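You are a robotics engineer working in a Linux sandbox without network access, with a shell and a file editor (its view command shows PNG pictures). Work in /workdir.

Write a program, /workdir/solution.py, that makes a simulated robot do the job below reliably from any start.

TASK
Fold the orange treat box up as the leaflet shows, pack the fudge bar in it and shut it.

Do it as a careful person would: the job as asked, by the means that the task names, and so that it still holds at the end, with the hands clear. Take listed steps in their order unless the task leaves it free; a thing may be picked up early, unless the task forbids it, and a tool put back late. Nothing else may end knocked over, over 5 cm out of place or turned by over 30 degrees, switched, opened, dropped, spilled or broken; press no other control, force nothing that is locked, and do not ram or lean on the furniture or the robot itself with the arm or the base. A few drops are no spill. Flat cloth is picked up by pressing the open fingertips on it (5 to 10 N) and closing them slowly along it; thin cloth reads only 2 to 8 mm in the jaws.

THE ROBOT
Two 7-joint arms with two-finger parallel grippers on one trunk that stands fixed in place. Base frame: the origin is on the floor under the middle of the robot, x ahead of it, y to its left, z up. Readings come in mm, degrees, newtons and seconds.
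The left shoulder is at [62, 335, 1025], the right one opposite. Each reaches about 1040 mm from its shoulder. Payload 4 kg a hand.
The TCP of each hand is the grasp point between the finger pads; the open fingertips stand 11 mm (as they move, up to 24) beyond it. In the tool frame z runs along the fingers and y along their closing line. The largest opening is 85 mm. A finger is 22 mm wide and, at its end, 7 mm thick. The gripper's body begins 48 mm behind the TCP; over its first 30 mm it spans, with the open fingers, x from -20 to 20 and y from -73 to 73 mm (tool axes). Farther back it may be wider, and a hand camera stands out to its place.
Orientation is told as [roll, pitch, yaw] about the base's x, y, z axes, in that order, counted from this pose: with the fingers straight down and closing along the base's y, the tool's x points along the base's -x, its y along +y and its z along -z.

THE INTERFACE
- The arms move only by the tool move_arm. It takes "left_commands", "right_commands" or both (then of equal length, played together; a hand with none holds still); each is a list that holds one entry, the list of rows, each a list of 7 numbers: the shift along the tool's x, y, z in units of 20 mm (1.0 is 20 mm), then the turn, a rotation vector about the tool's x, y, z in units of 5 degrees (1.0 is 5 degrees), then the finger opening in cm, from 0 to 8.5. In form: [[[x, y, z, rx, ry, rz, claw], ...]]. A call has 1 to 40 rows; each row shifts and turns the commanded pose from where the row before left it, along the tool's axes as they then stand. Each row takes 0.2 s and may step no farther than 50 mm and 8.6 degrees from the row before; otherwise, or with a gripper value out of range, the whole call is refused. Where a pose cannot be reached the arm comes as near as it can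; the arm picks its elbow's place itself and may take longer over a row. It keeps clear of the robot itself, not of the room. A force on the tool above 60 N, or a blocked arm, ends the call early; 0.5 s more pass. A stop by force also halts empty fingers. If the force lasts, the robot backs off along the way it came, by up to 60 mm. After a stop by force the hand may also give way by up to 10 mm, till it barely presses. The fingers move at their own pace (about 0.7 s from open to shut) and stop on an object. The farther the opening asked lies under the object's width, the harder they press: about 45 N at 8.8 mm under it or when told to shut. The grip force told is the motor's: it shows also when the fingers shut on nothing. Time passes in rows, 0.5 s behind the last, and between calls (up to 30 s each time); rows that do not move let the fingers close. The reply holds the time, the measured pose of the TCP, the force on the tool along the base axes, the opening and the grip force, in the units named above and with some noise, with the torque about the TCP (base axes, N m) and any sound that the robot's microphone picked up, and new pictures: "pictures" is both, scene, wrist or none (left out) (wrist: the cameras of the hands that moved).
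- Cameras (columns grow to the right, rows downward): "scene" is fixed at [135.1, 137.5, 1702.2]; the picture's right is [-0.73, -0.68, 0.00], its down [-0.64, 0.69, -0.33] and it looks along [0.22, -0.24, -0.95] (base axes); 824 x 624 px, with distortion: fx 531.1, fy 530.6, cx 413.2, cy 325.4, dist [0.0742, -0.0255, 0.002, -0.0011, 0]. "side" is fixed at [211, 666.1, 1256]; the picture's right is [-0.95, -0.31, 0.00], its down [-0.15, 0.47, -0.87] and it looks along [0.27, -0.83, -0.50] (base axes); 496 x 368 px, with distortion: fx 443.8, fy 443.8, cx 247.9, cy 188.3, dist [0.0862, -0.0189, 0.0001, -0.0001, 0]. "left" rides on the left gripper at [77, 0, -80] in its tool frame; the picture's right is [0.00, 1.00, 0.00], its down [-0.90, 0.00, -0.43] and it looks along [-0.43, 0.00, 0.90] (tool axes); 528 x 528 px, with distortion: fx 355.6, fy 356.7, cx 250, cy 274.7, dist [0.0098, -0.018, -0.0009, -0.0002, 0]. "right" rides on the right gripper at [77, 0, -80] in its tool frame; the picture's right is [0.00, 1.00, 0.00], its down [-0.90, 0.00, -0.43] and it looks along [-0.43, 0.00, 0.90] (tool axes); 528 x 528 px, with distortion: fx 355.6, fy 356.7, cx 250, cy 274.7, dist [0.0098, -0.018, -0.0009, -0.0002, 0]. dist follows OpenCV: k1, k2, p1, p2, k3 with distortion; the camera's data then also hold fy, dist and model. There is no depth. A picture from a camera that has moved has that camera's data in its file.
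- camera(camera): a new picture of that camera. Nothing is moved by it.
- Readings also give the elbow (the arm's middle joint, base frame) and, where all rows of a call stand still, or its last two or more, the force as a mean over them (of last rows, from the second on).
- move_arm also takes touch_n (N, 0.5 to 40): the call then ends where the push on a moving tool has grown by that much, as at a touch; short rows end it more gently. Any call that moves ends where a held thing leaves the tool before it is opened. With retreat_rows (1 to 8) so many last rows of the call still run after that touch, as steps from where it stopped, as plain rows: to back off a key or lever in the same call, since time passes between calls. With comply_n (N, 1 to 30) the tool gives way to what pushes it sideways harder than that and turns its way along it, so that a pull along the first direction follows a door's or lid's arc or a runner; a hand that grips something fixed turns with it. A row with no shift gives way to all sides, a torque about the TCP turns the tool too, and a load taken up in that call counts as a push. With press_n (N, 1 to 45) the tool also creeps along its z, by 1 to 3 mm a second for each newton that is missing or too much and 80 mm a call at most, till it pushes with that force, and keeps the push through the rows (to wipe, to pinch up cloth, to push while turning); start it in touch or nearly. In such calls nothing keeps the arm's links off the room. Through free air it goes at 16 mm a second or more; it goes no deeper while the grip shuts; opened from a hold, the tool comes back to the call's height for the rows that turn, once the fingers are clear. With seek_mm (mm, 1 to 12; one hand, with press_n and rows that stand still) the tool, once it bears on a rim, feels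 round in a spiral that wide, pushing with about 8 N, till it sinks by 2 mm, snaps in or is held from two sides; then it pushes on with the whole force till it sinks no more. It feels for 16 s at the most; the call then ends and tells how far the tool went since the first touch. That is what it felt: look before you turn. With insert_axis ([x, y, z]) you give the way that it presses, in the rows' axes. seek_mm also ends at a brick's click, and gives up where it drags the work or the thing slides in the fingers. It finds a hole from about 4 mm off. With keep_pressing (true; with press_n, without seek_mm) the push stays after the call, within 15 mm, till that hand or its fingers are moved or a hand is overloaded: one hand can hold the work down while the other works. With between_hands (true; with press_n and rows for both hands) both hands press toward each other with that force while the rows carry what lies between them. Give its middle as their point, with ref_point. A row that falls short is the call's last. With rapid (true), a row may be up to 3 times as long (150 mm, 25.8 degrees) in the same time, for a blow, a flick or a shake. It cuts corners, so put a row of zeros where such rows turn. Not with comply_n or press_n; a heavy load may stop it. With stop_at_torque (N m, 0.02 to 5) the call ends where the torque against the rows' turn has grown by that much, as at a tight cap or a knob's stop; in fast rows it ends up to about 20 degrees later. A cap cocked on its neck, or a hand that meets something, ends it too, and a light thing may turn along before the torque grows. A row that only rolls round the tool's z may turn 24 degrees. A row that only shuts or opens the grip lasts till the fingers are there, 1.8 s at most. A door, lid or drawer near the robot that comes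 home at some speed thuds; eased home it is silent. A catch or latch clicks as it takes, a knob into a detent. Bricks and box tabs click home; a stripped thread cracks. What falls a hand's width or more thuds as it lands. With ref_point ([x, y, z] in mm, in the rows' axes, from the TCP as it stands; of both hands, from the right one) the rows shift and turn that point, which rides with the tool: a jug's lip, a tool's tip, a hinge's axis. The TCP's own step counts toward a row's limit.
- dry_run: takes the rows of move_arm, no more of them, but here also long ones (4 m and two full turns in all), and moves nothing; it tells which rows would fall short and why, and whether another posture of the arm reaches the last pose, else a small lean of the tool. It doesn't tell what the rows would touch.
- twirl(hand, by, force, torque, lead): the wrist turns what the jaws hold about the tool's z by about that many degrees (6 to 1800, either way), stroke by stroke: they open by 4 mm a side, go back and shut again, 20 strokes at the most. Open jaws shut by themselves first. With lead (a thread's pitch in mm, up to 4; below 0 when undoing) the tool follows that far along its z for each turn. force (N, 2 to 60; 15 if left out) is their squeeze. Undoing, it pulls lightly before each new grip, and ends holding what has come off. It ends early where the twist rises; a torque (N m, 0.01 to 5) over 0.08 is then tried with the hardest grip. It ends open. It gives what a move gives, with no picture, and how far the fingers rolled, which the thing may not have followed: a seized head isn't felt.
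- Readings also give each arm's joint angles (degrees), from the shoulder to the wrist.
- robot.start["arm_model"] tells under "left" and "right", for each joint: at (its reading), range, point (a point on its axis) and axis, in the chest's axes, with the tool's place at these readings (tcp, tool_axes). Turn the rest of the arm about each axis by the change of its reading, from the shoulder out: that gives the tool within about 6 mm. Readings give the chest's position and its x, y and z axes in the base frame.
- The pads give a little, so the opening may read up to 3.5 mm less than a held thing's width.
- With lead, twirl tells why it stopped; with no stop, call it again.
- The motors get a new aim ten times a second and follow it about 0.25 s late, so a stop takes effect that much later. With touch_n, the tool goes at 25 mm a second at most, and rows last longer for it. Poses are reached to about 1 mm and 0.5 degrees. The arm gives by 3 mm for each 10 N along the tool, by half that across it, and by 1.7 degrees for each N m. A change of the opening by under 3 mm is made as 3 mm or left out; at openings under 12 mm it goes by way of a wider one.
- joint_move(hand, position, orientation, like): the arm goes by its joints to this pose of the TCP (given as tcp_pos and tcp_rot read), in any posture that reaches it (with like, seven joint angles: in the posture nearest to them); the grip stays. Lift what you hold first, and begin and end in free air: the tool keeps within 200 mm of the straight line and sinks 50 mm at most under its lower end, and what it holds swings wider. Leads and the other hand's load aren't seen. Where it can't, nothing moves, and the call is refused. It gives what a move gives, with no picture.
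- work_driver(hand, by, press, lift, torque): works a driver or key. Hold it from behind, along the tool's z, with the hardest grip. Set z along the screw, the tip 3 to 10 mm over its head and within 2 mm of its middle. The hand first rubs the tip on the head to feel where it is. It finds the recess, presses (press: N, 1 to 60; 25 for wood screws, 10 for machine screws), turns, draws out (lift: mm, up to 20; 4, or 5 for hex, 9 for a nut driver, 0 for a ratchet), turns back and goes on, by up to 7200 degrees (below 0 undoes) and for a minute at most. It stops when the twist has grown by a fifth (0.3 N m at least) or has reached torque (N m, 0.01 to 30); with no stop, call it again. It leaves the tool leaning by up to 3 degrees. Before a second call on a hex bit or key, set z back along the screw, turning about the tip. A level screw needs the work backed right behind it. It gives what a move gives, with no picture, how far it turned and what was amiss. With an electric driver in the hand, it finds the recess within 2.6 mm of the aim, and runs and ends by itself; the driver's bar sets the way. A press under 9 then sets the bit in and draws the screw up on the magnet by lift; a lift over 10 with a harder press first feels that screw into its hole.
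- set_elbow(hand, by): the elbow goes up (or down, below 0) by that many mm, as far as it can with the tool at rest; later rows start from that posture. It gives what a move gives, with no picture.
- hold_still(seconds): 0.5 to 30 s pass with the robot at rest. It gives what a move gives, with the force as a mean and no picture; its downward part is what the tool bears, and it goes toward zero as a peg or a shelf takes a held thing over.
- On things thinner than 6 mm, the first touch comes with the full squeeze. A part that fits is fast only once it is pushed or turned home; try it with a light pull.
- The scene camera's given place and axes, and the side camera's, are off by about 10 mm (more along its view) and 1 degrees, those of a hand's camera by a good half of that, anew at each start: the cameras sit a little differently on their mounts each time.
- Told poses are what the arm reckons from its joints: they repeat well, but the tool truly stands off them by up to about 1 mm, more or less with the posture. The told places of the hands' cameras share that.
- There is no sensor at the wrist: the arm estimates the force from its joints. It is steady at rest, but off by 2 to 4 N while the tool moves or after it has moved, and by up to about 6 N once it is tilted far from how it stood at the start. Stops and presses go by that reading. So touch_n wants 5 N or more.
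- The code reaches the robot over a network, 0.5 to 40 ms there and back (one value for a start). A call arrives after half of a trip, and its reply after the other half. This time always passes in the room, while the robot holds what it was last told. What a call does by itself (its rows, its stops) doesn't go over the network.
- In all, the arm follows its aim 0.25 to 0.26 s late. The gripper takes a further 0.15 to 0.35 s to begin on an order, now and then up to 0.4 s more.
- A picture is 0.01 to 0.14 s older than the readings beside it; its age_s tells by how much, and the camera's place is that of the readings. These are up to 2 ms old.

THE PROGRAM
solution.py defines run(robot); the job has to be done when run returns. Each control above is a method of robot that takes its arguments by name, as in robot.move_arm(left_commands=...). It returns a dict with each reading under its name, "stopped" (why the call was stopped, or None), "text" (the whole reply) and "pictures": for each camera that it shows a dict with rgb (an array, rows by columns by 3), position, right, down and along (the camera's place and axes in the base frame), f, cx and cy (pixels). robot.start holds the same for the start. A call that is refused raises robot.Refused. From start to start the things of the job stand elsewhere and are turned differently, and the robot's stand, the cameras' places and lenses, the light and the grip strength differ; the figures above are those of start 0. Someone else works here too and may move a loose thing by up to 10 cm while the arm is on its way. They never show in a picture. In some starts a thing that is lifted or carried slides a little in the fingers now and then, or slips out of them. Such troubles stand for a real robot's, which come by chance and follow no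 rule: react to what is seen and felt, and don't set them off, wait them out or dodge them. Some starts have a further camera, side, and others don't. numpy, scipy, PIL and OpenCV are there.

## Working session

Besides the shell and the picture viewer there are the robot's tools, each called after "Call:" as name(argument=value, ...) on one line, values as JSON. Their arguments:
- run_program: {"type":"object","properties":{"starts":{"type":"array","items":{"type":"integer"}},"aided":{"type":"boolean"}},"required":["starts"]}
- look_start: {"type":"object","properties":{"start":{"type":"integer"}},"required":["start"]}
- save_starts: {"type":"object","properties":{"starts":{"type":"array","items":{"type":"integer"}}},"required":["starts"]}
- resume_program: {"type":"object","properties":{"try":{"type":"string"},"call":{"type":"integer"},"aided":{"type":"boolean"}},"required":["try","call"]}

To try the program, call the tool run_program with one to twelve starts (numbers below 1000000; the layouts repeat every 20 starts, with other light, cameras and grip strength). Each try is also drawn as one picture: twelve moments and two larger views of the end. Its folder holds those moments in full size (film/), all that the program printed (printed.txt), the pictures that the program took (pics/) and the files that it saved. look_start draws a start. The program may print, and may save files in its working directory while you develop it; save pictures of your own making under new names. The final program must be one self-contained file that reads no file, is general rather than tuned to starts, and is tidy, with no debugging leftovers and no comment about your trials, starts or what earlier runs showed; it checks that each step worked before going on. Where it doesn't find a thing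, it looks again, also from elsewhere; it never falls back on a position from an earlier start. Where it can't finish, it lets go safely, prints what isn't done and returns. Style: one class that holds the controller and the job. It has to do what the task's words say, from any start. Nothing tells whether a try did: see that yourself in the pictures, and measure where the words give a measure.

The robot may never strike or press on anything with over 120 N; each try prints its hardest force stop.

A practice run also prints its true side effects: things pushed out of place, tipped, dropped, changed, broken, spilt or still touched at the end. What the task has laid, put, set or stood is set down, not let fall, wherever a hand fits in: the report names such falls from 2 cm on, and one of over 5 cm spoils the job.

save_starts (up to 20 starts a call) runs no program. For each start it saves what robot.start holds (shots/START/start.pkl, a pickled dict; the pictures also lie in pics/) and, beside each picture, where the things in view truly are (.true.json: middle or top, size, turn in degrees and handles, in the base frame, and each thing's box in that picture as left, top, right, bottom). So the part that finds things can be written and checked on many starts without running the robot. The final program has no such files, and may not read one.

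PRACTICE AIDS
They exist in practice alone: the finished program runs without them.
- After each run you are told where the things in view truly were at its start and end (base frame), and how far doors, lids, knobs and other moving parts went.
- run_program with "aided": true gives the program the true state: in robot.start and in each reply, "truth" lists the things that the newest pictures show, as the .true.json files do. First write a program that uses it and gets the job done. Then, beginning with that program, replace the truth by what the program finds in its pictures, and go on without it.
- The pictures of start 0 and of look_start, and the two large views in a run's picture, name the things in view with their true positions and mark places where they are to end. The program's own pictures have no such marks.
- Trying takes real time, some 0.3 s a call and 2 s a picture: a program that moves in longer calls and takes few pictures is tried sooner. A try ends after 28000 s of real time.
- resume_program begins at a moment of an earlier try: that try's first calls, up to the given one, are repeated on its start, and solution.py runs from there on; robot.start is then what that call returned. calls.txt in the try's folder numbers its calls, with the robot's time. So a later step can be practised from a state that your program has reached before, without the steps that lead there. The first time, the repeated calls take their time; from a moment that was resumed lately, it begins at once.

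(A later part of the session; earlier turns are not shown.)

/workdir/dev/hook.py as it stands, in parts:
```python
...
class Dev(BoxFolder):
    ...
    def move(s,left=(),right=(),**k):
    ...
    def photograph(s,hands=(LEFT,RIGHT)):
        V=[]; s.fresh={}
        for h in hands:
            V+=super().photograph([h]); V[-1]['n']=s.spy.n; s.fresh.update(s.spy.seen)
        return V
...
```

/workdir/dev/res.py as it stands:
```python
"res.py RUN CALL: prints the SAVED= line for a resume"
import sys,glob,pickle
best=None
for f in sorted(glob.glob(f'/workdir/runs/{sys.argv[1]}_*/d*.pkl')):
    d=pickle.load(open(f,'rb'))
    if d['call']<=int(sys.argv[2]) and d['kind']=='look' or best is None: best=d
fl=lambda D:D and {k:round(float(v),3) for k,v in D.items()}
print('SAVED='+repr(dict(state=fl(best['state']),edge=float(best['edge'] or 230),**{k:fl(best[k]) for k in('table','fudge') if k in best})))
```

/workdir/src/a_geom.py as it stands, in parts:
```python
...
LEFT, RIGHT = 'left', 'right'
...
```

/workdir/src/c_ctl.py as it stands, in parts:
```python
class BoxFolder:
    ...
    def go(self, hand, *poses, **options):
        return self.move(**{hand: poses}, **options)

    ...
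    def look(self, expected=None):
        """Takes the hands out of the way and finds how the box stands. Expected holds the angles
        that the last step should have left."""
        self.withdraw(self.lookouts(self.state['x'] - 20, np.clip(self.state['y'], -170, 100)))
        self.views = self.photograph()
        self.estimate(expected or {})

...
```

```bash
cd /workdir && cat dev/hook.py dev/build.sh dev/x.sh dev/x.py dev/L; ls runs | tail -8; ls runs/042_start1 | head -50
```

```text
# ======================================================================= dev hook
import json,sys,time,pickle
np.set_printoptions(precision=1,suppress=True,linewidth=200)
_log=open('log.txt','w')
def log(*a): _log.write(' '.join(str(x) for x in a)+'\n'); _log.flush()
TN={'front':'front wall','back':'back wall','lid':'lid','tuck':'tuck flap'}; AB={'front':'F','back':'B','lid':'lid','tuck':'tk'}
for _h in(LEFT,RIGHT):
    for _a,_b,_c in(('front ear','front ear','fe'),('back ear','back ear','be'),('outer','outer wall','O'),('top','wall top','T'),('inner','inner wall','I'),('wing','lid wing','w')):
        TN[f'{_h} {_a}']=f'{_h} {_b}'; AB[f'{_h} {_a}']=_h[0]+_c
class Spy:
    def __init__(s,r): s.r=r; s.start=r.start; s.Refused=r.Refused; s.n=0; s.T={}; s.seen={}; s.t=0; s.note(r.start)
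    def note(s,rep):
        s.seen={t['name']:t for t in rep.get('truth') or []}; s.T.update(s.seen); s.t=rep.get('time',s.t)
    def __getattr__(s,name):
        def f(**k):
            try: rep=getattr(s.r,name)(**k)
            except s.Refused as e: log('REFUSED',name,str(e)[:200]); raise
            s.n+=1; s.note(rep); return rep
        return f
def true_state(T,st):
    b=T['orange treat box']; A=[(0,0)]; Q=[b['centre'][:2]]
    for k,v in {'front wall':(0,-52.5),'back wall':(0,52.5),'left outer wall':(-88.2,0),'right outer wall':(88.2,0)}.items():
        if 'orange treat box '+k in T: A.append(v); Q.append(T['orange treat box '+k]['pivot'][:2])
    A=np.array(A,float); Q=np.array(Q,float); yaw=b['yaw']
    if len(A)>3:
        a=A-A.mean(0); q=Q-Q.mean(0); y2=bearing((a*q).sum(),(a[:,0]*q[:,1]-a[:,1]*q[:,0]).sum()); yaw+=np.clip(wrap(y2-yaw),-.5,.5)
    c=(Q-A@rotation(0,0,yaw)[:2,:2].T).mean(0); out=dict(st,x=c[0],y=c[1],yaw=yaw)
    for h in HINGES:
        if 'orange treat box '+TN[h] in T: out[h]=T['orange treat box '+TN[h]]['now']
    return out
class Dev(BoxFolder):
    def __init__(s,robot):
        s.spy=Spy(robot); super().__init__(s.spy); s.k=0; s.shown={}; s.fresh={}
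    def caller(s):
        f=sys._getframe(2)
        while f.f_code.co_name in('go','move','carry','approach'): f=f.f_back
        return f'{f.f_code.co_name}:{f.f_lineno-f.f_code.co_firstlineno}'
    def angles(s,T):
        b=T.get('orange treat box')
        if not b: return ''
        d=rotation(0,0,s.state['yaw']).T@(vec(*b['centre'])-(s.state['x'],s.state['y'],740))
        dy=wrap(b['yaw']-s.state['yaw']); out=f"box[{d[0]:.0f} {d[1]:.0f} {d[2]:.0f}] {dy:.0f} t{b['tilt']} " if max(abs(d[0]),abs(d[1]),abs(d[2]-1.4),abs(dy),b['tilt'])>2.2 else ''
        for h in HINGES:
            t=T.get('orange treat box '+TN[h])
            if t and (abs(t['now']-s.shown.get(h,0))>2.5 or h in FINE): s.shown[h]=t['now']; out+=f"{AB[h]}={t['now']:.{1 if h in FINE else 0}f} "
        return out
    def move(s,left=(),right=(),**k):
        tag=s.caller()
        if tag.split(':')[0] in PICS: k['pictures']='wrist' if PICS[tag.split(':')[0]] else 'both'
        try: return super().move(left,right,**k)
        finally:
            out=f'. {s.spy.n} {tag} '; Rb=rotation(0,0,s.state['yaw']).T
            for h,p in((LEFT,left),(RIGHT,right)):
                F=Rb@s.force(h); e=Rb@(s.measured(h)-s.aim[h])[:3]; j=vec(*s.reply[h+'_joint angles'])
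                if len(p) or np.linalg.norm(F)>6:
                    out+=f"{h[0].upper() if len(p) else h[0]}"+(f" e{np.round(e).astype(int)}" if np.linalg.norm(e)>2 else '')+(f" F{np.round(F).astype(int)}" if np.linalg.norm(F)>4 else '')+(f" w{s.reply[h+'_width']:.0f}/{s.reply[h+'_grasp_force']:.0f}" if s.reply[h+'_grasp_force']>1 and s.reply[h+'_width']>1.5 else '')+(f' J{np.round(j).astype(int)}' if (np.abs(j)>vec(165,118,165,140,165,111,168)).any() else '')+' '
            extra=[l for l in s.reply['text'].split('\n') if l and not any(l.startswith(x) for x in('time','left_','right_','chest','left joints allow','right joints allow'))]
            log(out.replace('[ ','[').replace('  ',' '),'|',s.angles(s.spy.seen) if 'pictures' in k or LIVE else '',*extra)
    def save(s,kind,views,**k):
        s.k+=1
        pickle.dump(dict(kind=kind,task=s.task,call=s.spy.n,state=dict(s.state),truth=dict(s.spy.T),fresh=s.fresh,aim=dict(s.aim),edge=s.edge,table=dict(s.table),fudge=s.fudge,views=[dict({a:v[a] for a in('hand','position','right','down','along','f','fy','cx','cy','dist')},n=v['n']) for v in views],**k),open(f'd{s.k:03d}_{kind}.pkl','wb'))
    def photograph(s,hands=(LEFT,RIGHT)):
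        V=[]; s.fresh={}
        for h in hands:
            V+=super().photograph([h]); V[-1]['n']=s.spy.n; s.fresh.update(s.spy.seen)
        return V
    def box_has_moved(s,hands):
        if HOVER: s.save('hover',s.photograph(hands))
        return super().box_has_moved(hands)
    def survey(s):
        super().survey(); log('survey edge',s.edge,'table',{h:round(z,1) for h,z in s.table.items()})
    def calibrate(s):
        super().calibrate(); log('calib',s.calibrated,*[vec(*[s.state[k] for k in MOUNT[h]]) for h in MOUNT])
    def spot_fudge(s,views):
        f=super().spot_fudge(views); t=s.fresh.get('fudge bar'); s.save('fudge',views)
        if t: log('   fudge true',t['centre'],t['yaw'],'t',t['tilt'],'est-true',f and vec(f['x']-t['centre'][0],f['y']-t['centre'][1],wrap(f['yaw']-t['yaw'],180)))
        else: log('   fudge est',f and vec(f['x'],f['y'],f['yaw']))
        if USE_TRUTH and t and t['centre'][2]>752: return dict(x=t['centre'][0],y=t['centre'][1],z=740,yaw=t['yaw'])
        return f
    def estimate(s,expected):
        s.save('look',s.views,expected=expected); t0=time.process_time()
        if not USE_TRUTH or not s.state['back']+expected.get('back',0): super().estimate(expected)
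        est=s.state; txt=''
        if 'orange treat box' in s.fresh:
            tr=true_state({**s.spy.T,**s.fresh},est); tr.update({k:v for k,v in true_state(s.fresh,est).items() if k in('x','y','yaw')})
            txt=f"TRUE {tr['x']:.0f} {tr['y']:.0f} {tr['yaw']:.0f} t{s.fresh['orange treat box']['tilt']} "+' '.join(f'{AB[h]}={tr[h]:.0f}' for h in HINGES if abs(tr[h])>1.5)
            if not USE_TRUTH or abs(tr['back'])<3: txt+=f" ERR {vec(est['x']-tr['x'],est['y']-tr['y'],wrap(est['yaw']-tr['yaw']))} "+' '.join(f'{AB[h]}{est[h]-tr[h]:+.0f}' for h in HINGES if abs(est[h]-tr[h])>3.5)
            if USE_TRUTH: s.state=tr
        else: txt=f"EST {est['x']:.0f} {est['y']:.0f} {est['yaw']:.0f} "+' '.join(f'{AB[h]}={est[h]:.0f}' for h in HINGES if abs(est[h])>2.5)
        log(f'LOOK {s.spy.n} t{s.spy.t:.0f} [{s.task}]',txt,f"q{getattr(s,'share',0):.2f}")
        if STOP and STOP(s): raise SystemExit
def run(robot):
    d=Dev(robot)
    if SAVED:
        d.state.update(SAVED['state']); d.edge=SAVED['edge']; d.table=SAVED.get('table',{LEFT:740.,RIGHT:739.6}); d.fudge=SAVED.get('fudge')
        for h,k in((LEFT,1),(RIGHT,-1)):
            d.aim[h][6]=min(85,round(d.reply[h+'_width'])); d.aim[h][5]=easy_yaw(h,vec(*d.reply[h+'_tcp_pos']))-k*d.reply[h+'_joint angles'][6]
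        d.read_aims()
    try: d.run()
    except SystemExit: pass
    log('END',d.task,d.spy.n,'calls')
SAVED=None; FINE=(); PICS={}; LIVE=False; HOVER=False; USE_TRUTH=True; STOP=None
#!/bin/bash
# build.sh final | build.sh "python settings"
cd /workdir; cat src/a_geom.py src/b_vis.py src/c_ctl.py src/d_ops.py > solution.py
if [ "$1" != final ]; then cat dev/hook.py >> solution.py; echo -e "$1" >> solution.py; fi
python3 -m py_compile solution.py && python3 -m pyflakes solution.py 2>/dev/null | head; echo built
#!/bin/bash
# x.sh RUN CALL : build with dev/x.py as the experiment, resuming there
cd /workdir; dev/build.sh "$(python3 dev/res.py $1 $2)" >/dev/null; cat dev/x.py >> solution.py; python3 -m py_compile solution.py && echo built
LIVE=True; FINE=('left outer','left top','left inner')
def work(s):
    s.look(); P=s.wall_presser
    s.move([P(-1,130)],[P(1,130)]); s.move([P(-1,60,18)],[P(1,60)]); s.photograph([LEFT]); s.go(RIGHT,P(1,45),step=4)
    I=lambda x,z,w=18:s.pose(LEFT,(-x,-3,z),(0,-6),0,w,(0,-w/2,0))
    s.go(LEFT,I(76,60),I(76,32),step=8)
    for k in range(2):
        for x,z in((78,30),(79.5,26),(80.5,22),(81.5,18),(82.5,14),(83.5,10)): s.go(LEFT,I(x,z),step=1.5)
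        s.go(LEFT,I(77,10),step=2); s.go(LEFT,I(76,32),step=8)
    s.go(LEFT,I(76,70),*[I(74,70,85)]*5,I(74,30,85),step=10)
    for x,z in((80,26),(81,22),(81,18),(81,14),(81,10),(81,6)): s.go(LEFT,I(x,z,85),step=2)
Dev.work=work
#!/bin/bash
# L [pattern] [run] : show log lines
d=$(ls -d /workdir/runs/${2:-}* | sort -V | tail -1); echo $d
grep -E "${1:-^[^.]}" $d/log.txt | grep -vE '^\. [0-9]+ [a-z_]+:[0-9]+ (L |R |L R ) ?\| *$' | sed -E 's/  +/ /g; s/; the commanded pose.*//; s/np.float64//g' | cut -c1-${3:-220}
037_start1
038_start1
039_start1
040_start1
041_start1
042_start1
043_start1
044_start1
calls.txt
d001_fudge.pkl
d002_look.pkl
d003_fudge.pkl
d004_hover.pkl
d005_look.pkl
d006_look.pkl
d007_look.pkl
d008_hover.pkl
d009_look.pkl
d010_hover.pkl
d011_look.pkl
d012_hover.pkl
d013_look.pkl
d014_hover.pkl
d015_look.pkl
d016_hover.pkl
d017_look.pkl
d018_hover.pkl
d019_look.pkl
d020_hover.pkl
d021_look.pkl
d022_hover.pkl
d023_look.pkl
d024_hover.pkl
d025_look.pkl
d026_hover.pkl
d027_look.pkl
d028_hover.pkl
d029_look.pkl
d030_hover.pkl
d031_look.pkl
d032_hover.pkl
d033_look.pkl
d034_fudge.pkl
d035_fudge.pkl
d036_fudge.pkl
d037_look.pkl
d038_fudge.pkl
d039_hover.pkl
d040_look.pkl
d041_hover.pkl
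d042_look.pkl
d043_hover.pkl
d044_look.pkl
d045_hover.pkl
d046_look.pkl
film
film.png
log.txt
```

```bash
cd /workdir && ls; ls start0/pics; nproc; free -g | head -2
```

```text
__pycache__
dev
pics
runs
shots
solution.py
src
start0
000_left.json
000_left.png
000_right.json
000_right.png
000_scene.json
000_scene.png
000_side.json
000_side.png
2
               total        used        free      shared  buff/cache   available
Mem:               3           0           3           0           0           3
```

```bash
cd /workdir && dev/L "^LOOK" 042 260; dev/L "lock_side|LOOK" 042 200 | sed -n '1,200p' | grep -n "" | tail -48 | cut -c1-230
```

```text
/workdir/runs/042_start1
LOOK 20 t43 [finding the box and the fudge bar] TRUE 427 -17 -173 t0 ERR [ 2.4 0.3 -0.1] q0.00
LOOK 33 t73 [turning the blank] TRUE 341 -69 -90 t0 ERR [ 1.2 -0.6 0.5] q0.00
LOOK 38 t75 [turning the blank] TRUE 341 -69 -90 t0 ERR [0. 0. 0.] q0.00
LOOK 49 t105 [turning the blank] TRUE 341 -69 -90 t0 ERR [-0.5 -1.1 -0.1] q0.00
LOOK 64 t154 [creasing the back wall] TRUE 341 -70 -90 t0 B=17 q0.00
LOOK 78 t198 [creasing the front wall] TRUE 341 -70 -90 t0 F=17 B=17 q0.00
LOOK 92 t245 [raising the front wall] TRUE 342 -70 -91 t0 F=69 B=17 q0.00
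LOOK 107 t298 [raising the back wall] TRUE 342 -70 -91 t0 F=69 B=68 q0.00
LOOK 118 t324 [sliding the box] TRUE 486 -1 -90 t0 F=69 B=60 q0.00
LOOK 136 t366 [folding the ears in] TRUE 486 -1 -90 t0 F=60 B=62 rfe=87 rbe=86 q0.00
LOOK 154 t409 [folding the ears in] TRUE 488 -0 -91 t0 F=53 B=51 lfe=91 lbe=83 rfe=87 rbe=86 q0.00
LOOK 169 t446 [curling a side wall] TRUE 488 0 -91 t0 F=53 B=51 lfe=91 lbe=83 rfe=87 rbe=86 rI=46 q0.00
LOOK 187 t494 [creasing a side wall] TRUE 488 0 -91 t0 F=53 B=51 lfe=91 lbe=83 rfe=87 rbe=86 rO=30 rT=42 rI=20 q0.00
LOOK 202 t531 [curling a side wall] TRUE 488 -0 -91 t0 F=53 B=51 lfe=91 lbe=83 lI=46 rfe=87 rbe=86 rO=30 rT=42 rI=20 q0.00
LOOK 220 t580 [creasing a side wall] TRUE 488 0 -91 t0 F=53 B=51 lfe=91 lbe=83 lO=31 lT=47 lI=18 rfe=87 rbe=86 rO=30 rT=42 rI=20 q0.00
LOOK 240 t632 [locking a side wall] TRUE 487 0 -91 t0 F=84 B=90 lfe=91 lbe=86 lO=32 lT=47 lI=18 rfe=89 rbe=89 rO=89 rT=87 rI=92 q0.00
LOOK 258 t688 [locking a side wall] TRUE 487 2 -91 t0 F=88 B=91 lfe=90 lbe=90 lO=90 lT=70 lI=108 rfe=89 rbe=89 rO=89 rT=87 rI=92 q0.00
LOOK 279 t728 [packing the fudge bar] TRUE 487 2 -91 t0 F=88 B=91 lfe=89 lbe=87 lO=52 lT=48 lI=62 rfe=89 rbe=89 rO=89 rT=87 rI=92 q0.00
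LOOK 300 t778 [folding the wings in] TRUE 489 2 -91 t0 F=91 B=92 lid=15 tk=37 lfe=89 lbe=88 lO=55 lT=40 lI=80 lw=57 rfe=89 rbe=90 rO=89 rT=87 rI=92 rw=53 q0.00
LOOK 321 t824 [folding the wings in] TRUE 492 1 -91 t0 F=91 B=89 lid=17 tk=34 lfe=89 lbe=86 lO=52 lT=45 lI=76 lw=62 rfe=89 rbe=89 rO=89 rT=87 rI=92 rw=59 q0.00
LOOK 342 t870 [folding the wings in] TRUE 495 1 -91 t0 F=91 B=89 lid=17 tk=34 lfe=89 lbe=86 lO=52 lT=46 lI=75 lw=64 rfe=89 rbe=89 rO=89 rT=87 rI=92 rw=62 q0.00
LOOK 363 t918 [folding the wings in] TRUE 499 2 -91 t0 F=91 B=89 lid=17 tk=35 lfe=89 lbe=86 lO=52 lT=46 lI=75 lw=66 rfe=89 rbe=89 rO=89 rT=87 rI=92 rw=63 q0.00
1:/workdir/runs/042_start1
2:LOOK 20 t43 [finding the box and the fudge bar] TRUE 427 -17 -173 t0 ERR [ 2.4 0.3 -0.1] q0.00
3:LOOK 33 t73 [turning the blank] TRUE 341 -69 -90 t0 ERR [ 1.2 -0.6 0.5] q0.00
4:LOOK 38 t75 [turning the blank] TRUE 341 -69 -90 t0 ERR [0. 0. 0.] q0.00
5:LOOK 49 t105 [turning the blank] TRUE 341 -69 -90 t0 ERR [-0.5 -1.1 -0.1] q0.00
6:LOOK 64 t154 [creasing the back wall] TRUE 341 -70 -90 t0 B=17 q0.00
7:LOOK 78 t198 [creasing the front wall] TRUE 341 -70 -90 t0 F=17 B=17 q0.00
8:LOOK 92 t245 [raising the front wall] TRUE 342 -70 -91 t0 F=69 B=17 q0.00
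9:LOOK 107 t298 [raising the back wall] TRUE 342 -70 -91 t0 F=69 B=68 q0.00
10:LOOK 118 t324 [sliding the box] TRUE 486 -1 -90 t0 F=69 B=60 q0.00
11:LOOK 136 t366 [folding the ears in] TRUE 486 -1 -90 t0 F=60 B=62 rfe=87 rbe=86 q0.00
12:LOOK 154 t409 [folding the ears in] TRUE 488 -0 -91 t0 F=53 B=51 lfe=91 lbe=83 rfe=87 rbe=86 q0.00
13:LOOK 169 t446 [curling a side wall] TRUE 488 0 -91 t0 F=53 B=51 lfe=91 lbe=83 rfe=87 rbe=86 rI=46 q0.00
14:LOOK 187 t494 [creasing a side wall] TRUE 488 0 -91 t0 F=53 B=51 lfe=91 lbe=83 rfe=87 rbe=86 rO=30 rT=42 rI=20 q0.00
15:LOOK 202 t531 [curling a side wall] TRUE 488 -0 -91 t0 F=53 B=51 lfe=91 lbe=83 lI=46 rfe=87 rbe=86 rO=30 rT=42 rI=20 q0.00
16:LOOK 220 t580 [creasing a side wall] TRUE 488 0 -91 t0 F=53 B=51 lfe=91 lbe=83 lO=31 lT=47 lI=18 rfe=87 rbe=86 rO=30 rT=42 rI=20 q0.00
17: 221 lock_side:23 L R | box[-0 0 1] 0 t0 lfe=91 lbe=83 lO=31 lT=47 lI=18 rfe=87 rbe=86 rT=42 rI=20
18: 222 lock_side:23 L R | box[-0 0 1] 0 t0 B=51 lfe=91 lbe=83 lO=31 lT=47 lI=18 rfe=87 rbe=86 rO=30 rT=42 rI=20
19: 225 lock_side:24 L | box[-0 0 1] 0 t0 F=53 B=51 lfe=91 lbe=83 lO=31 lT=47 lI=18 rfe=87 rO=30 rT=42 rI=20
20: 226 lock_side:25 L | box[-0 0 1] 0 t0 F=54 B=51 lfe=92 lbe=84 lO=31 lT=47 lI=18 rfe=87 rO=30 rT=42 rI=20
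21: 227 lock_side:26 L e[1 1 4] F[-1 1 6] | box[-0 0 1] 0 t0 F=91 B=91 lfe=93 lbe=85 lO=31 lT=47 lI=18 rT=42 rI=20
22: 228 lock_side:27 l e[1 1 4] F[1 1 7] R | box[-0 0 1] 0 t0 F=80 B=89 lfe=92 lbe=85 lO=31 lT=47 lI=18 rfe=87 rbe=86 rO=30 rT=42 rI=20
23: 229 lock_side:28 l e[1 1 4] F[0 1 6] R | box[-0 0 2] 0 t0 B=90 lfe=92 lbe=84 lO=31 lT=47 lI=18 rfe=89 rbe=89 rO=90 rT=43 rI=32
24: 230 lock_side:29 R F[3 0 3] w37/2 | box[-1 -1 1] 0 t0 F=81 lfe=92 lbe=85 lO=31 lT=47 lI=18 rfe=94 rbe=90 rO=90 rT=71 rI=61
25: 232 lock_side:30 L e[1 1 3] F[1 0 8] R w9/22 | box[-1 -1 1] 0 t0 F=84 lfe=94 lbe=86 lO=31 lT=47 lI=18 rfe=90 rbe=90 rO=90 rT=74 rI=106
26: 232 lock_side:30 l e[1 1 3] F[1 0 8] R w9/22 | box[-1 -1 1] 0 t0 F=84 lfe=94 lbe=86 lO=31 lT=47 lI=18 rfe=90 rbe=90 rO=90 rT=74 rI=106
27: 233 lock_side:33 l e[1 1 3] F[1 1 8] R | box[-1 -1 1] 0 t0 lfe=94 lbe=86 lO=31 lT=47 lI=18 rfe=89 rbe=90 rO=90 rT=74 rI=105
28: 234 lock_side:35 l e[1 1 3] F[1 1 7] R e[-3 1 14] F[3 -3 26] | box[-1 -1 1] 0 t0 lfe=94 lbe=86 lO=31 lT=47 lI=18 rfe=90 rbe=90 rO=90 rT=88 rI=93 heard: click, click
29: 235 lock_side:36 L e[0 0 -2] R | box[0 -1 1] 0 t0 lfe=91 lbe=86 lO=32 lT=47 lI=18 rfe=89 rO=89 rT=87 rI=92
30:LOOK 240 t632 [locking a side wall] TRUE 487 0 -91 t0 F=84 B=90 lfe=91 lbe=86 lO=32 lT=47 lI=18 rfe=89 rbe=89 rO=89 rT=87 rI=92 q0.00
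31: 241 lock_side:18 L R | box[0 0 1] 0 t0 lfe=91 lbe=86 lT=47 lI=18 rfe=89 rbe=89 rO=89 rT=87 rI=92
32: 242 lock_side:18 L R | box[0 0 1] 0 t0 F=87 B=91 lT=47 lI=18 rfe=89 rbe=89 rO=89 rT=87 rI=92
33: 245 lock_side:19 R | box[0 0 1] 0 t0 F=87 B=91 lT=47 lI=18 rfe=89 rbe=89 rO=89 rT=87 rI=92
34: 246 lock_side:20 R e[-1 0 8] F[3 -2 16] | box[0 0 1] 0 t0 F=88 B=91 lT=47 lI=18 rfe=90 rbe=90 rO=90 rT=87 rI=92
35: 247 lock_side:27 L r e[-1 0 8] F[2 -2 16] | box[0 0 1] 0 t0 F=88 lfe=91 lbe=86 lO=32 lT=47 lI=18 rfe=90 rbe=90 rO=90 rT=87 rI=92
36: 248 lock_side:28 L w38/1 r e[-1 0 8] F[3 -2 16] | box[0 0 2] 0 t0 lfe=91 lbe=89 lO=89 lT=48 lI=30 rfe=90 rbe=90 rO=90 rT=87 rI=92
37: 249 lock_side:29 L w38/2 r e[-1 0 8] F[3 -1 16] | box[0 0 1] 0 t0 F=88 lfe=91 lbe=90 lO=90 lT=76 lI=54 rfe=90 rbe=90 rO=90 rT=87 rI=92
38: 250 lock_side:30 L e[0 -1 7] F[-3 -2 14] w10/26 r e[-1 0 8] F[3 -1 15] | box[0 0 1] 0 t0 F=88 lfe=90 lbe=90 lO=90 lT=70 lI=111 rfe=90 rbe=90 rO=90 rT=88 rI=92
39: 251 lock_side:33 L r e[-1 0 8] F[2 -1 15] | box[0 0 1] 0 t0 lfe=90 lbe=90 lO=90 lT=70 lI=109 rfe=90 rbe=90 rO=90 rT=88 rI=92
40: 252 lock_side:35 L e[2 -1 15] F[-2 -3 28] r e[-1 0 8] F[2 -1 15] | box[0 0 1] 0 t0 lfe=90 lbe=90 lO=90 lT=70 lI=108 rfe=90 rbe=90 rO=90 rT=88 rI=92
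41: 253 lock_side:36 L R | box[-2 0 1] 0 t0 lfe=90 lbe=90 lO=90 lT=70 lI=108 rfe=89 rO=89 rT=87 rI=92
42:LOOK 258 t688 [locking a side wall] TRUE 487 2 -91 t0 F=88 B=91 lfe=90 lbe=90 lO=90 lT=70 lI=108 rfe=89 rbe=89 rO=89 rT=87 rI=92 q0.00
43:LOOK 279 t728 [packing the fudge bar] TRUE 487 2 -91 t0 F=88 B=91 lfe=89 lbe=87 lO=52 lT=48 lI=62 rfe=89 rbe=89 rO=89 rT=87 rI=92 q0.00
44:LOOK 300 t778 [folding the wings in] TRUE 489 2 -91 t0 F=91 B=92 lid=15 tk=37 lfe=89 lbe=88 lO=55 lT=40 lI=80 lw=57 rfe=89 rbe=90 rO=89 rT=87 rI=92 rw=53 q0.00
45:LOOK 321 t824 [folding the wings in] TRUE 492 1 -91 t0 F=91 B=89 lid=17 tk=34 lfe=89 lbe=86 lO=52 lT=45 lI=76 lw=62 rfe=89 rbe=89 rO=89 rT=87 rI=92 rw=59 q0.00
46:LOOK 342 t870 [folding the wings in] TRUE 495 1 -91 t0 F=91 B=89 lid=17 tk=34 lfe=89 lbe=86 lO=52 lT=46 lI=75 lw=64 rfe=89 rbe=89 rO=89 rT=87 rI=92 rw=62 q0.00
47:LOOK 363 t918 [folding the wings in] TRUE 499 2 -91 t0 F=91 B=89 lid=17 tk=35 lfe=89 lbe=86 lO=52 lT=46 lI=75 lw=66 rfe=89 rbe=89 rO=89 rT=87 rI=92 rw=63 q0.00
```

```bash
cd /workdir && dev/L "." 043 200 | head -40; cat dev/res.py; ls runs/042_start1/pics | tr '\n' ' ' | cut -c1-1500
```

```text
/workdir/runs/043_start1
. 1 withdraw:8 L R | lfe=90 lO=89.7 lT=69.8 lI=108.3 rfe=89 rbe=89 rO=89 rT=87 rI=92 
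LOOK 5 t690 [finding the box and the fudge bar] TRUE 487 2 -91 t0 F=84 B=90 lfe=90 lbe=86 lO=90 lT=70 lI=108 rfe=89 rbe=89 rO=89 rT=87 rI=92 q0.00
. 6 work:2 L R | lO=89.7 lT=69.8 lI=108.3 
. 7 work:2 L R | lbe=90 lO=89.7 lT=69.8 lI=108.3 
. 9 work:2 R e[-1 1 8] F[2 -2 17] | lO=89.8 lT=69.8 lI=108.3 
. 10 work:3 L e[0 -1 3] F[-1 1 5] r e[-1 1 8] F[2 -2 17] | lO=89.8 lT=69.9 lI=108.2 
. 11 work:3 L e[1 -1 9] F[-2 -1 15] r e[-1 1 8] F[2 -1 17] | lO=90.0 lT=69.9 lI=108.1 
. 12 work:3 L e[1 0 15] F[-4 -3 28] r e[-1 1 8] F[2 -1 16] | lO=90.5 lT=69.4 lI=108.5 
. 13 work:3 L e[1 0 22] F[-7 -5 42] r e[-1 1 8] F[2 -1 16] | lO=90.5 lT=69.7 lI=108.3 
. 14 work:3 L r e[-1 1 8] F[2 -2 17] | lO=89.7 lT=69.9 lI=107.9 
. 15 work:4 L r e[-1 1 8] F[2 -2 17] | F=88 lO=89.7 lT=69.9 lI=107.8 
. 16 work:5 L r e[-1 1 8] F[2 -2 17] | lO=89.7 lT=69.9 lI=107.6 
. 17 work:5 L r e[-1 1 8] F[2 -2 17] | lO=89.7 lT=69.9 lI=107.3 
. 18 work:5 L r e[-2 1 8] F[2 -2 17] | lO=89.7 lT=70.6 lI=107.0 
. 19 work:5 L w9/7 r e[-2 0 8] F[2 -1 16] | lO=90.0 lT=70.3 lI=109.8 
. 20 work:5 L w9/17 r e[-2 1 8] F[2 -1 16] | lO=90.2 lT=70.3 lI=109.8 
. 21 work:5 L w9/39 r e[-2 1 8] F[2 -1 16] | lO=90.3 lT=70.3 lI=109.9 
. 22 work:6 L e[0 0 4] F[-4 -1 7] w9/39 r e[-2 1 8] F[2 -1 15] | lO=90.3 lT=70.3 lI=109.9 
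. 23 work:6 L e[0 0 8] F[-6 -3 16] w9/39 r e[-2 1 8] F[2 -1 15] | lO=90.4 lT=70.4 lI=109.8 
. 24 work:7 L r e[-2 1 8] F[2 -1 16] | lO=89.8 lT=70.9 lI=107.8 
. 25 work:7 L r e[-2 1 8] F[2 -1 16] | lO=89.8 lT=71.1 lI=107.6 
. 26 work:8 L e[0 -1 2] F[0 0 5] r e[-2 1 8] F[2 -1 15] | lO=89.5 lT=79.3 lI=99.8 
. 27 work:8 L e[1 -1 7] F[-1 -3 16] r e[-2 1 8] F[2 0 15] | lO=90.5 lT=81.6 lI=98.6 heard: click, click
. 28 work:8 L e[2 -1 13] F[-3 -5 27] r e[-2 1 8] F[1 -1 15] | lO=90.6 lT=92.0 lI=88.5 
. 29 work:8 L r e[-2 1 8] F[1 -2 15] | lO=89.4 lT=90.8 lI=88.3 
END finding the box and the fudge bar 29 calls
"res.py RUN CALL: prints the SAVED= line for a resume"
import sys,glob,pickle
best=None
for f in sorted(glob.glob(f'/workdir/runs/{sys.argv[1]}_*/d*.pkl')):
    d=pickle.load(open(f,'rb'))
    if d['call']<=int(sys.argv[2]) and d['kind']=='look' or best is None: best=d
fl=lambda D:D and {k:round(float(v),3) for k,v in D.items()}
print('SAVED='+repr(dict(state=fl(best['state']),edge=float(best['edge'] or 230),**{k:fl(best[k]) for k in('table','fudge') if k in best})))
000_left.json 000_left.png 000_right.json 000_right.png 000_scene.json 000_scene.png 000_side.json 000_side.png 006_left.json 006_left.png 007_right.json 007_right.png 012_left.json 012_left.png 013_right.json 013_right.png 024_left.json 024_left.png 025_right.json 025_right.png 029_left.json 029_left.png 030_right.json 030_right.png 041_left.json 041_left.png 042_right.json 042_right.png 047_left.json 047_left.png 048_right.json 048_right.png 051_left.json 051_left.png 052_right.json 052_right.png 054_left.json 054_left.png 055_right.json 055_right.png 062_left.json 062_left.png 063_right.json 063_right.png 067_left.json 067_left.png 068_right.json 068_right.png 082_left.json 082_left.png 083_right.json 083_right.png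 087_left.json 087_left.png 088_right.json 088_right.png 099_left.json 099_left.png 100_right.json 100_right.png 104_left.json 104_left.png 105_right.json 105_right.png 116_left.json 116_left.png 117_right.json 117_right.png 121_left.json 121_left.png 122_right.json 122_right.png 134_left.json 134_left.png 135_right.json 135_right.png 138_left.json 138_left.png 146_left.json 146_left.png 147_right.json 147_right.png 151_left.json 151_left.png 152_right.json 152_right.png 166_left.json 166_left.png 167_right.json 167_right.png 171_right.json 171_right.png 172_left.json 172_left.png 186_left.json 186_left.png 187_right.json 187_right.png 191_left.json 191_left.png 192_right.json 192_right.png 203_left.json 203_left.png 204_right.json 204_right.png 207_left.json 207
```

```bash
cd /workdir && cat > dev/x.py <<'EOF'
LIVE=True; FINE=('left outer','left top','left inner')
def work(s):
    s.look(); P=s.wall_presser
    s.move([P(-1,130)],[P(1,130)]); s.move([P(-1,60,25)],[P(1,60)]); s.photograph([LEFT]); s.go(RIGHT,P(1,45),step=4)
    s.go(LEFT,P(-1,30,25),step=8)
    s.go(LEFT,*[P(-1,30,15)]*4); s.go(LEFT,*[P(-1,30,10.5)]*5)
    for z in (25,20,15): s.go(LEFT,P(-1,z,10.5),step=2)
    s.go(LEFT,*[P(-1,15,20)]*4); s.go(LEFT,P(-1,30,20),step=8)
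    s.go(LEFT,*[P(-1,30,14)]*4); s.go(LEFT,*[P(-1,30,7)]*5)
    for z in (25,20,15,10,5): s.go(LEFT,P(-1,z,7),step=2)
    s.go(LEFT,P(-1,20,7),step=4); s.go(LEFT,*[P(-1,20,20)]*4)
Dev.work=work
EOF
dev/x.sh 042 258
```

```text
built
```

Call:
resume_program(try="042_start1", call=258, aided=true)

```text
start 1: the program ran to its end; ended at 727 s after 27 calls; force stops 0; side effects: treat box right roll is still touched; picture: runs/045_start1/film.png
truly, at the start (base frame, mm): orange treat box middle [427.0, -17.0, 741.0], turned -173.0 degrees; fudge bar middle [330.0, 290.0, 751.0], turned 151.0 degrees; orange treat box inside top [427.0, -21.0, 743.0], turned -173.0 degrees; orange treat box back wall middle [436.0, -94.0, 741.0], turned to -0.0 degrees (shut 90.0, open 0.0); orange treat box lid middle [446.0, -168.0, 741.0], turned to -0.0 degrees (shut 90.0, open 0.0); orange treat box left back ear middle [543.0, -79.0, 741.0], turned to 0.0 degrees (shut 90.0, open 0.0); orange treat box left lid wing middle [540.0, -158.0, 741.0], turned to 0.0 degrees (shut 90.0, open 0.0); orange treat box right back ear middle [330.0, -106.0, 741.0], turned to 0.0 degrees (shut 90.0, open 0.0); orange treat box right lid wing middle [352.0, -181.0, 741.0], turned to 0.0 degrees (shut 90.0, open 0.0); orange treat box tuck flap middle [454.0, -240.0, 741.0], turned to -0.0 degrees (shut 90.0, open 0.0); orange treat box left outer wall middle [539.0, -3.0, 741.0], turned to -0.0 degrees (shut 90.0, open 0.0); orange treat box left front ear middle [524.0, 71.0, 741.0], turned to -0.0 degrees (shut 90.0, open 0.0); orange treat box right outer wall middle [315.0, -31.0, 741.0], turned to -0.0 degrees (shut 90.0, open 0.0); orange treat box front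 wall middle [417.0, 59.0, 741.0], turned to 0.0 degrees (shut 90.0, open 0.0); orange treat box left wall top middle [567.0, 0.0, 741.0], turned to 0.0 degrees (shut 90.0, open 0.0); orange treat box right wall top middle [287.0, -35.0, 741.0], turned to -0.0 degrees (shut 90.0, open 0.0)
truly, at the end (base frame, mm): orange treat box middle [486.0, 3.0, 741.0], turned -90.0 degrees; fudge bar middle [330.0, 290.0, 751.0], turned 151.0 degrees; orange treat box inside top [490.0, 3.0, 743.0], turned -90.0 degrees; orange treat box left wall top middle [486.0, 88.0, 791.0], turned to 79.8 degrees (shut 90.0, open 0.0); orange treat box left inner wall middle [486.0, 84.0, 768.0], turned to 99.2 degrees (shut 90.0, open 0.0); orange treat box left outer wall middle [486.0, 91.0, 766.0], turned to 89.5 degrees (shut 90.0, open 0.0); orange treat box right wall top middle [485.0, -82.0, 791.0], turned to 88.7 degrees (shut 90.0, open 0.0); orange treat box left front ear middle [456.0, 88.0, 765.0], turned to 89.4 degrees (shut 90.0, open 0.0); orange treat box right inner wall middle [485.0, -79.0, 767.0], turned to 91.8 degrees (shut 90.0, open 0.0); orange treat box right outer wall middle [485.0, -86.0, 766.0], turned to 90.3 degrees (shut 90.0, open 0.0); orange treat box right front ear middle [455.0, -82.0, 765.0], turned to 89.7 degrees (shut 90.0, open 0.0); orange treat box right lid wing middle [537.0, -92.0, 843.0], turned to 0.2 degrees (shut 90.0, open 0.0); orange treat box left lid wing middle [539.0, 97.0, 843.0], turned to -0.5 degrees (shut 90.0, open 0.0); orange treat box front wall middle [433.0, 3.0, 766.0], turned to 89.3 degrees (shut 90.0, open 0.0); orange treat box back wall middle [538.0, 2.0, 766.0], turned to 90.7 degrees (shut 90.0, open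 0.0); orange treat box lid middle [538.0, 2.0, 841.0], turned to -0.7 degrees (shut 90.0, open 0.0)
truly, parts that move: orange treat box back wall turns from 90 (shut) to 0 (open) degrees: -0 at the start, -0 to 90.9 on the way, 90.7 at the end; orange treat box lid turns from 90 (shut) to 0 (open) degrees: -0 at the start, -0.7 to -0 on the way, -0.7 at the end; orange treat box left back ear turns from 90 (shut) to 0 (open) degrees: 0 at the start, 0 to 89.9 on the way, 89.5 at the end; orange treat box left lid wing turns from 90 (shut) to 0 (open) degrees: 0 at the start, -0.5 to 0 on the way, -0.5 at the end; orange treat box right back ear turns from 90 (shut) to 0 (open) degrees: 0 at the start, 0 to 89.4 on the way, 89.4 at the end; orange treat box right lid wing turns from 90 (shut) to 0 (open) degrees: 0 at the start, 0 to 0.2 on the way, 0.2 at the end; orange treat box tuck flap turns from 90 (shut) to 0 (open) degrees: -0 at the start, -0 to 1.3 on the way, 1.3 at the end; orange treat box left outer wall turns from 90 (shut) to 0 (open) degrees: -0 at the start, -0 to 90.5 on the way, 89.5 at the end
The box is folded, packed and shut.
```

```bash
cd /workdir && dev/L "work" "" 200 | sed -E 's/r e\[[^|]*\|/|/'
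```

```text
/workdir/runs/045_start1
. 6 work:2 L R | lbe=90 lO=89.7 lT=69.8 lI=108.3 
. 7 work:2 L R | lO=89.7 lT=69.8 lI=108.3 
. 9 work:2 R e[-1 0 8] F[2 -3 16] | F=88 B=91 lO=89.8 lT=69.8 lI=108.3 
. 10 work:3 L | lO=89.8 lT=69.8 lI=108.2 
. 11 work:4 L | lO=89.7 lT=69.8 lI=108.1 
. 12 work:4 L w11/1 | lO=89.4 lT=69.9 lI=104.5 
. 13 work:5 L e[0 0 2] w9/25 | lO=90.1 lT=71.1 lI=109.0 
. 15 work:5 L R e[-2 0 8] F[1 -2 18] | lO=89.8 lT=72.2 lI=106.6 
. 15 work:5 L | lO=89.8 lT=72.2 lI=106.6 
. 16 work:5 L | lO=89.7 lT=73.3 lI=105.5 
. 17 work:6 L | lO=89.7 lT=73.5 lI=105.3 
. 18 work:6 L | lO=89.7 lT=73.5 lI=105.3 
. 19 work:7 L | lO=89.7 lT=73.5 lI=105.3 
. 20 work:7 L w10/24 | lO=89.8 lT=74.1 lI=106.1 
. 21 work:8 L e[-1 0 5] F[0 -2 8] w10/24 | lO=90.0 lT=74.1 lI=106.2 
. 22 work:8 L e[0 0 10] F[-2 -4 17] w10/24 | lO=90.3 lT=74.0 lI=106.2 
. 23 work:8 L e[0 0 14] F[-4 -7 27] w10/24 | lO=90.5 lT=79.9 lI=100.6 heard: click, click
. 24 work:8 L e[0 2 8] F[-1 -1 13] w10/11 | lO=90.0 lT=80.3 lI=100.1 
. 25 work:8 L e[0 2 8] F[0 0 15] w10/12 | lO=90.0 lT=80.4 lI=100.1 
. 26 work:9 L F[2 2 -3] w10/10 | box[-0 -1 4] 0 t2 lO=89.6 lT=80.3 lI=100.1 
. 27 work:9 L | lO=89.5 lT=79.8 lI=99.2 
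```

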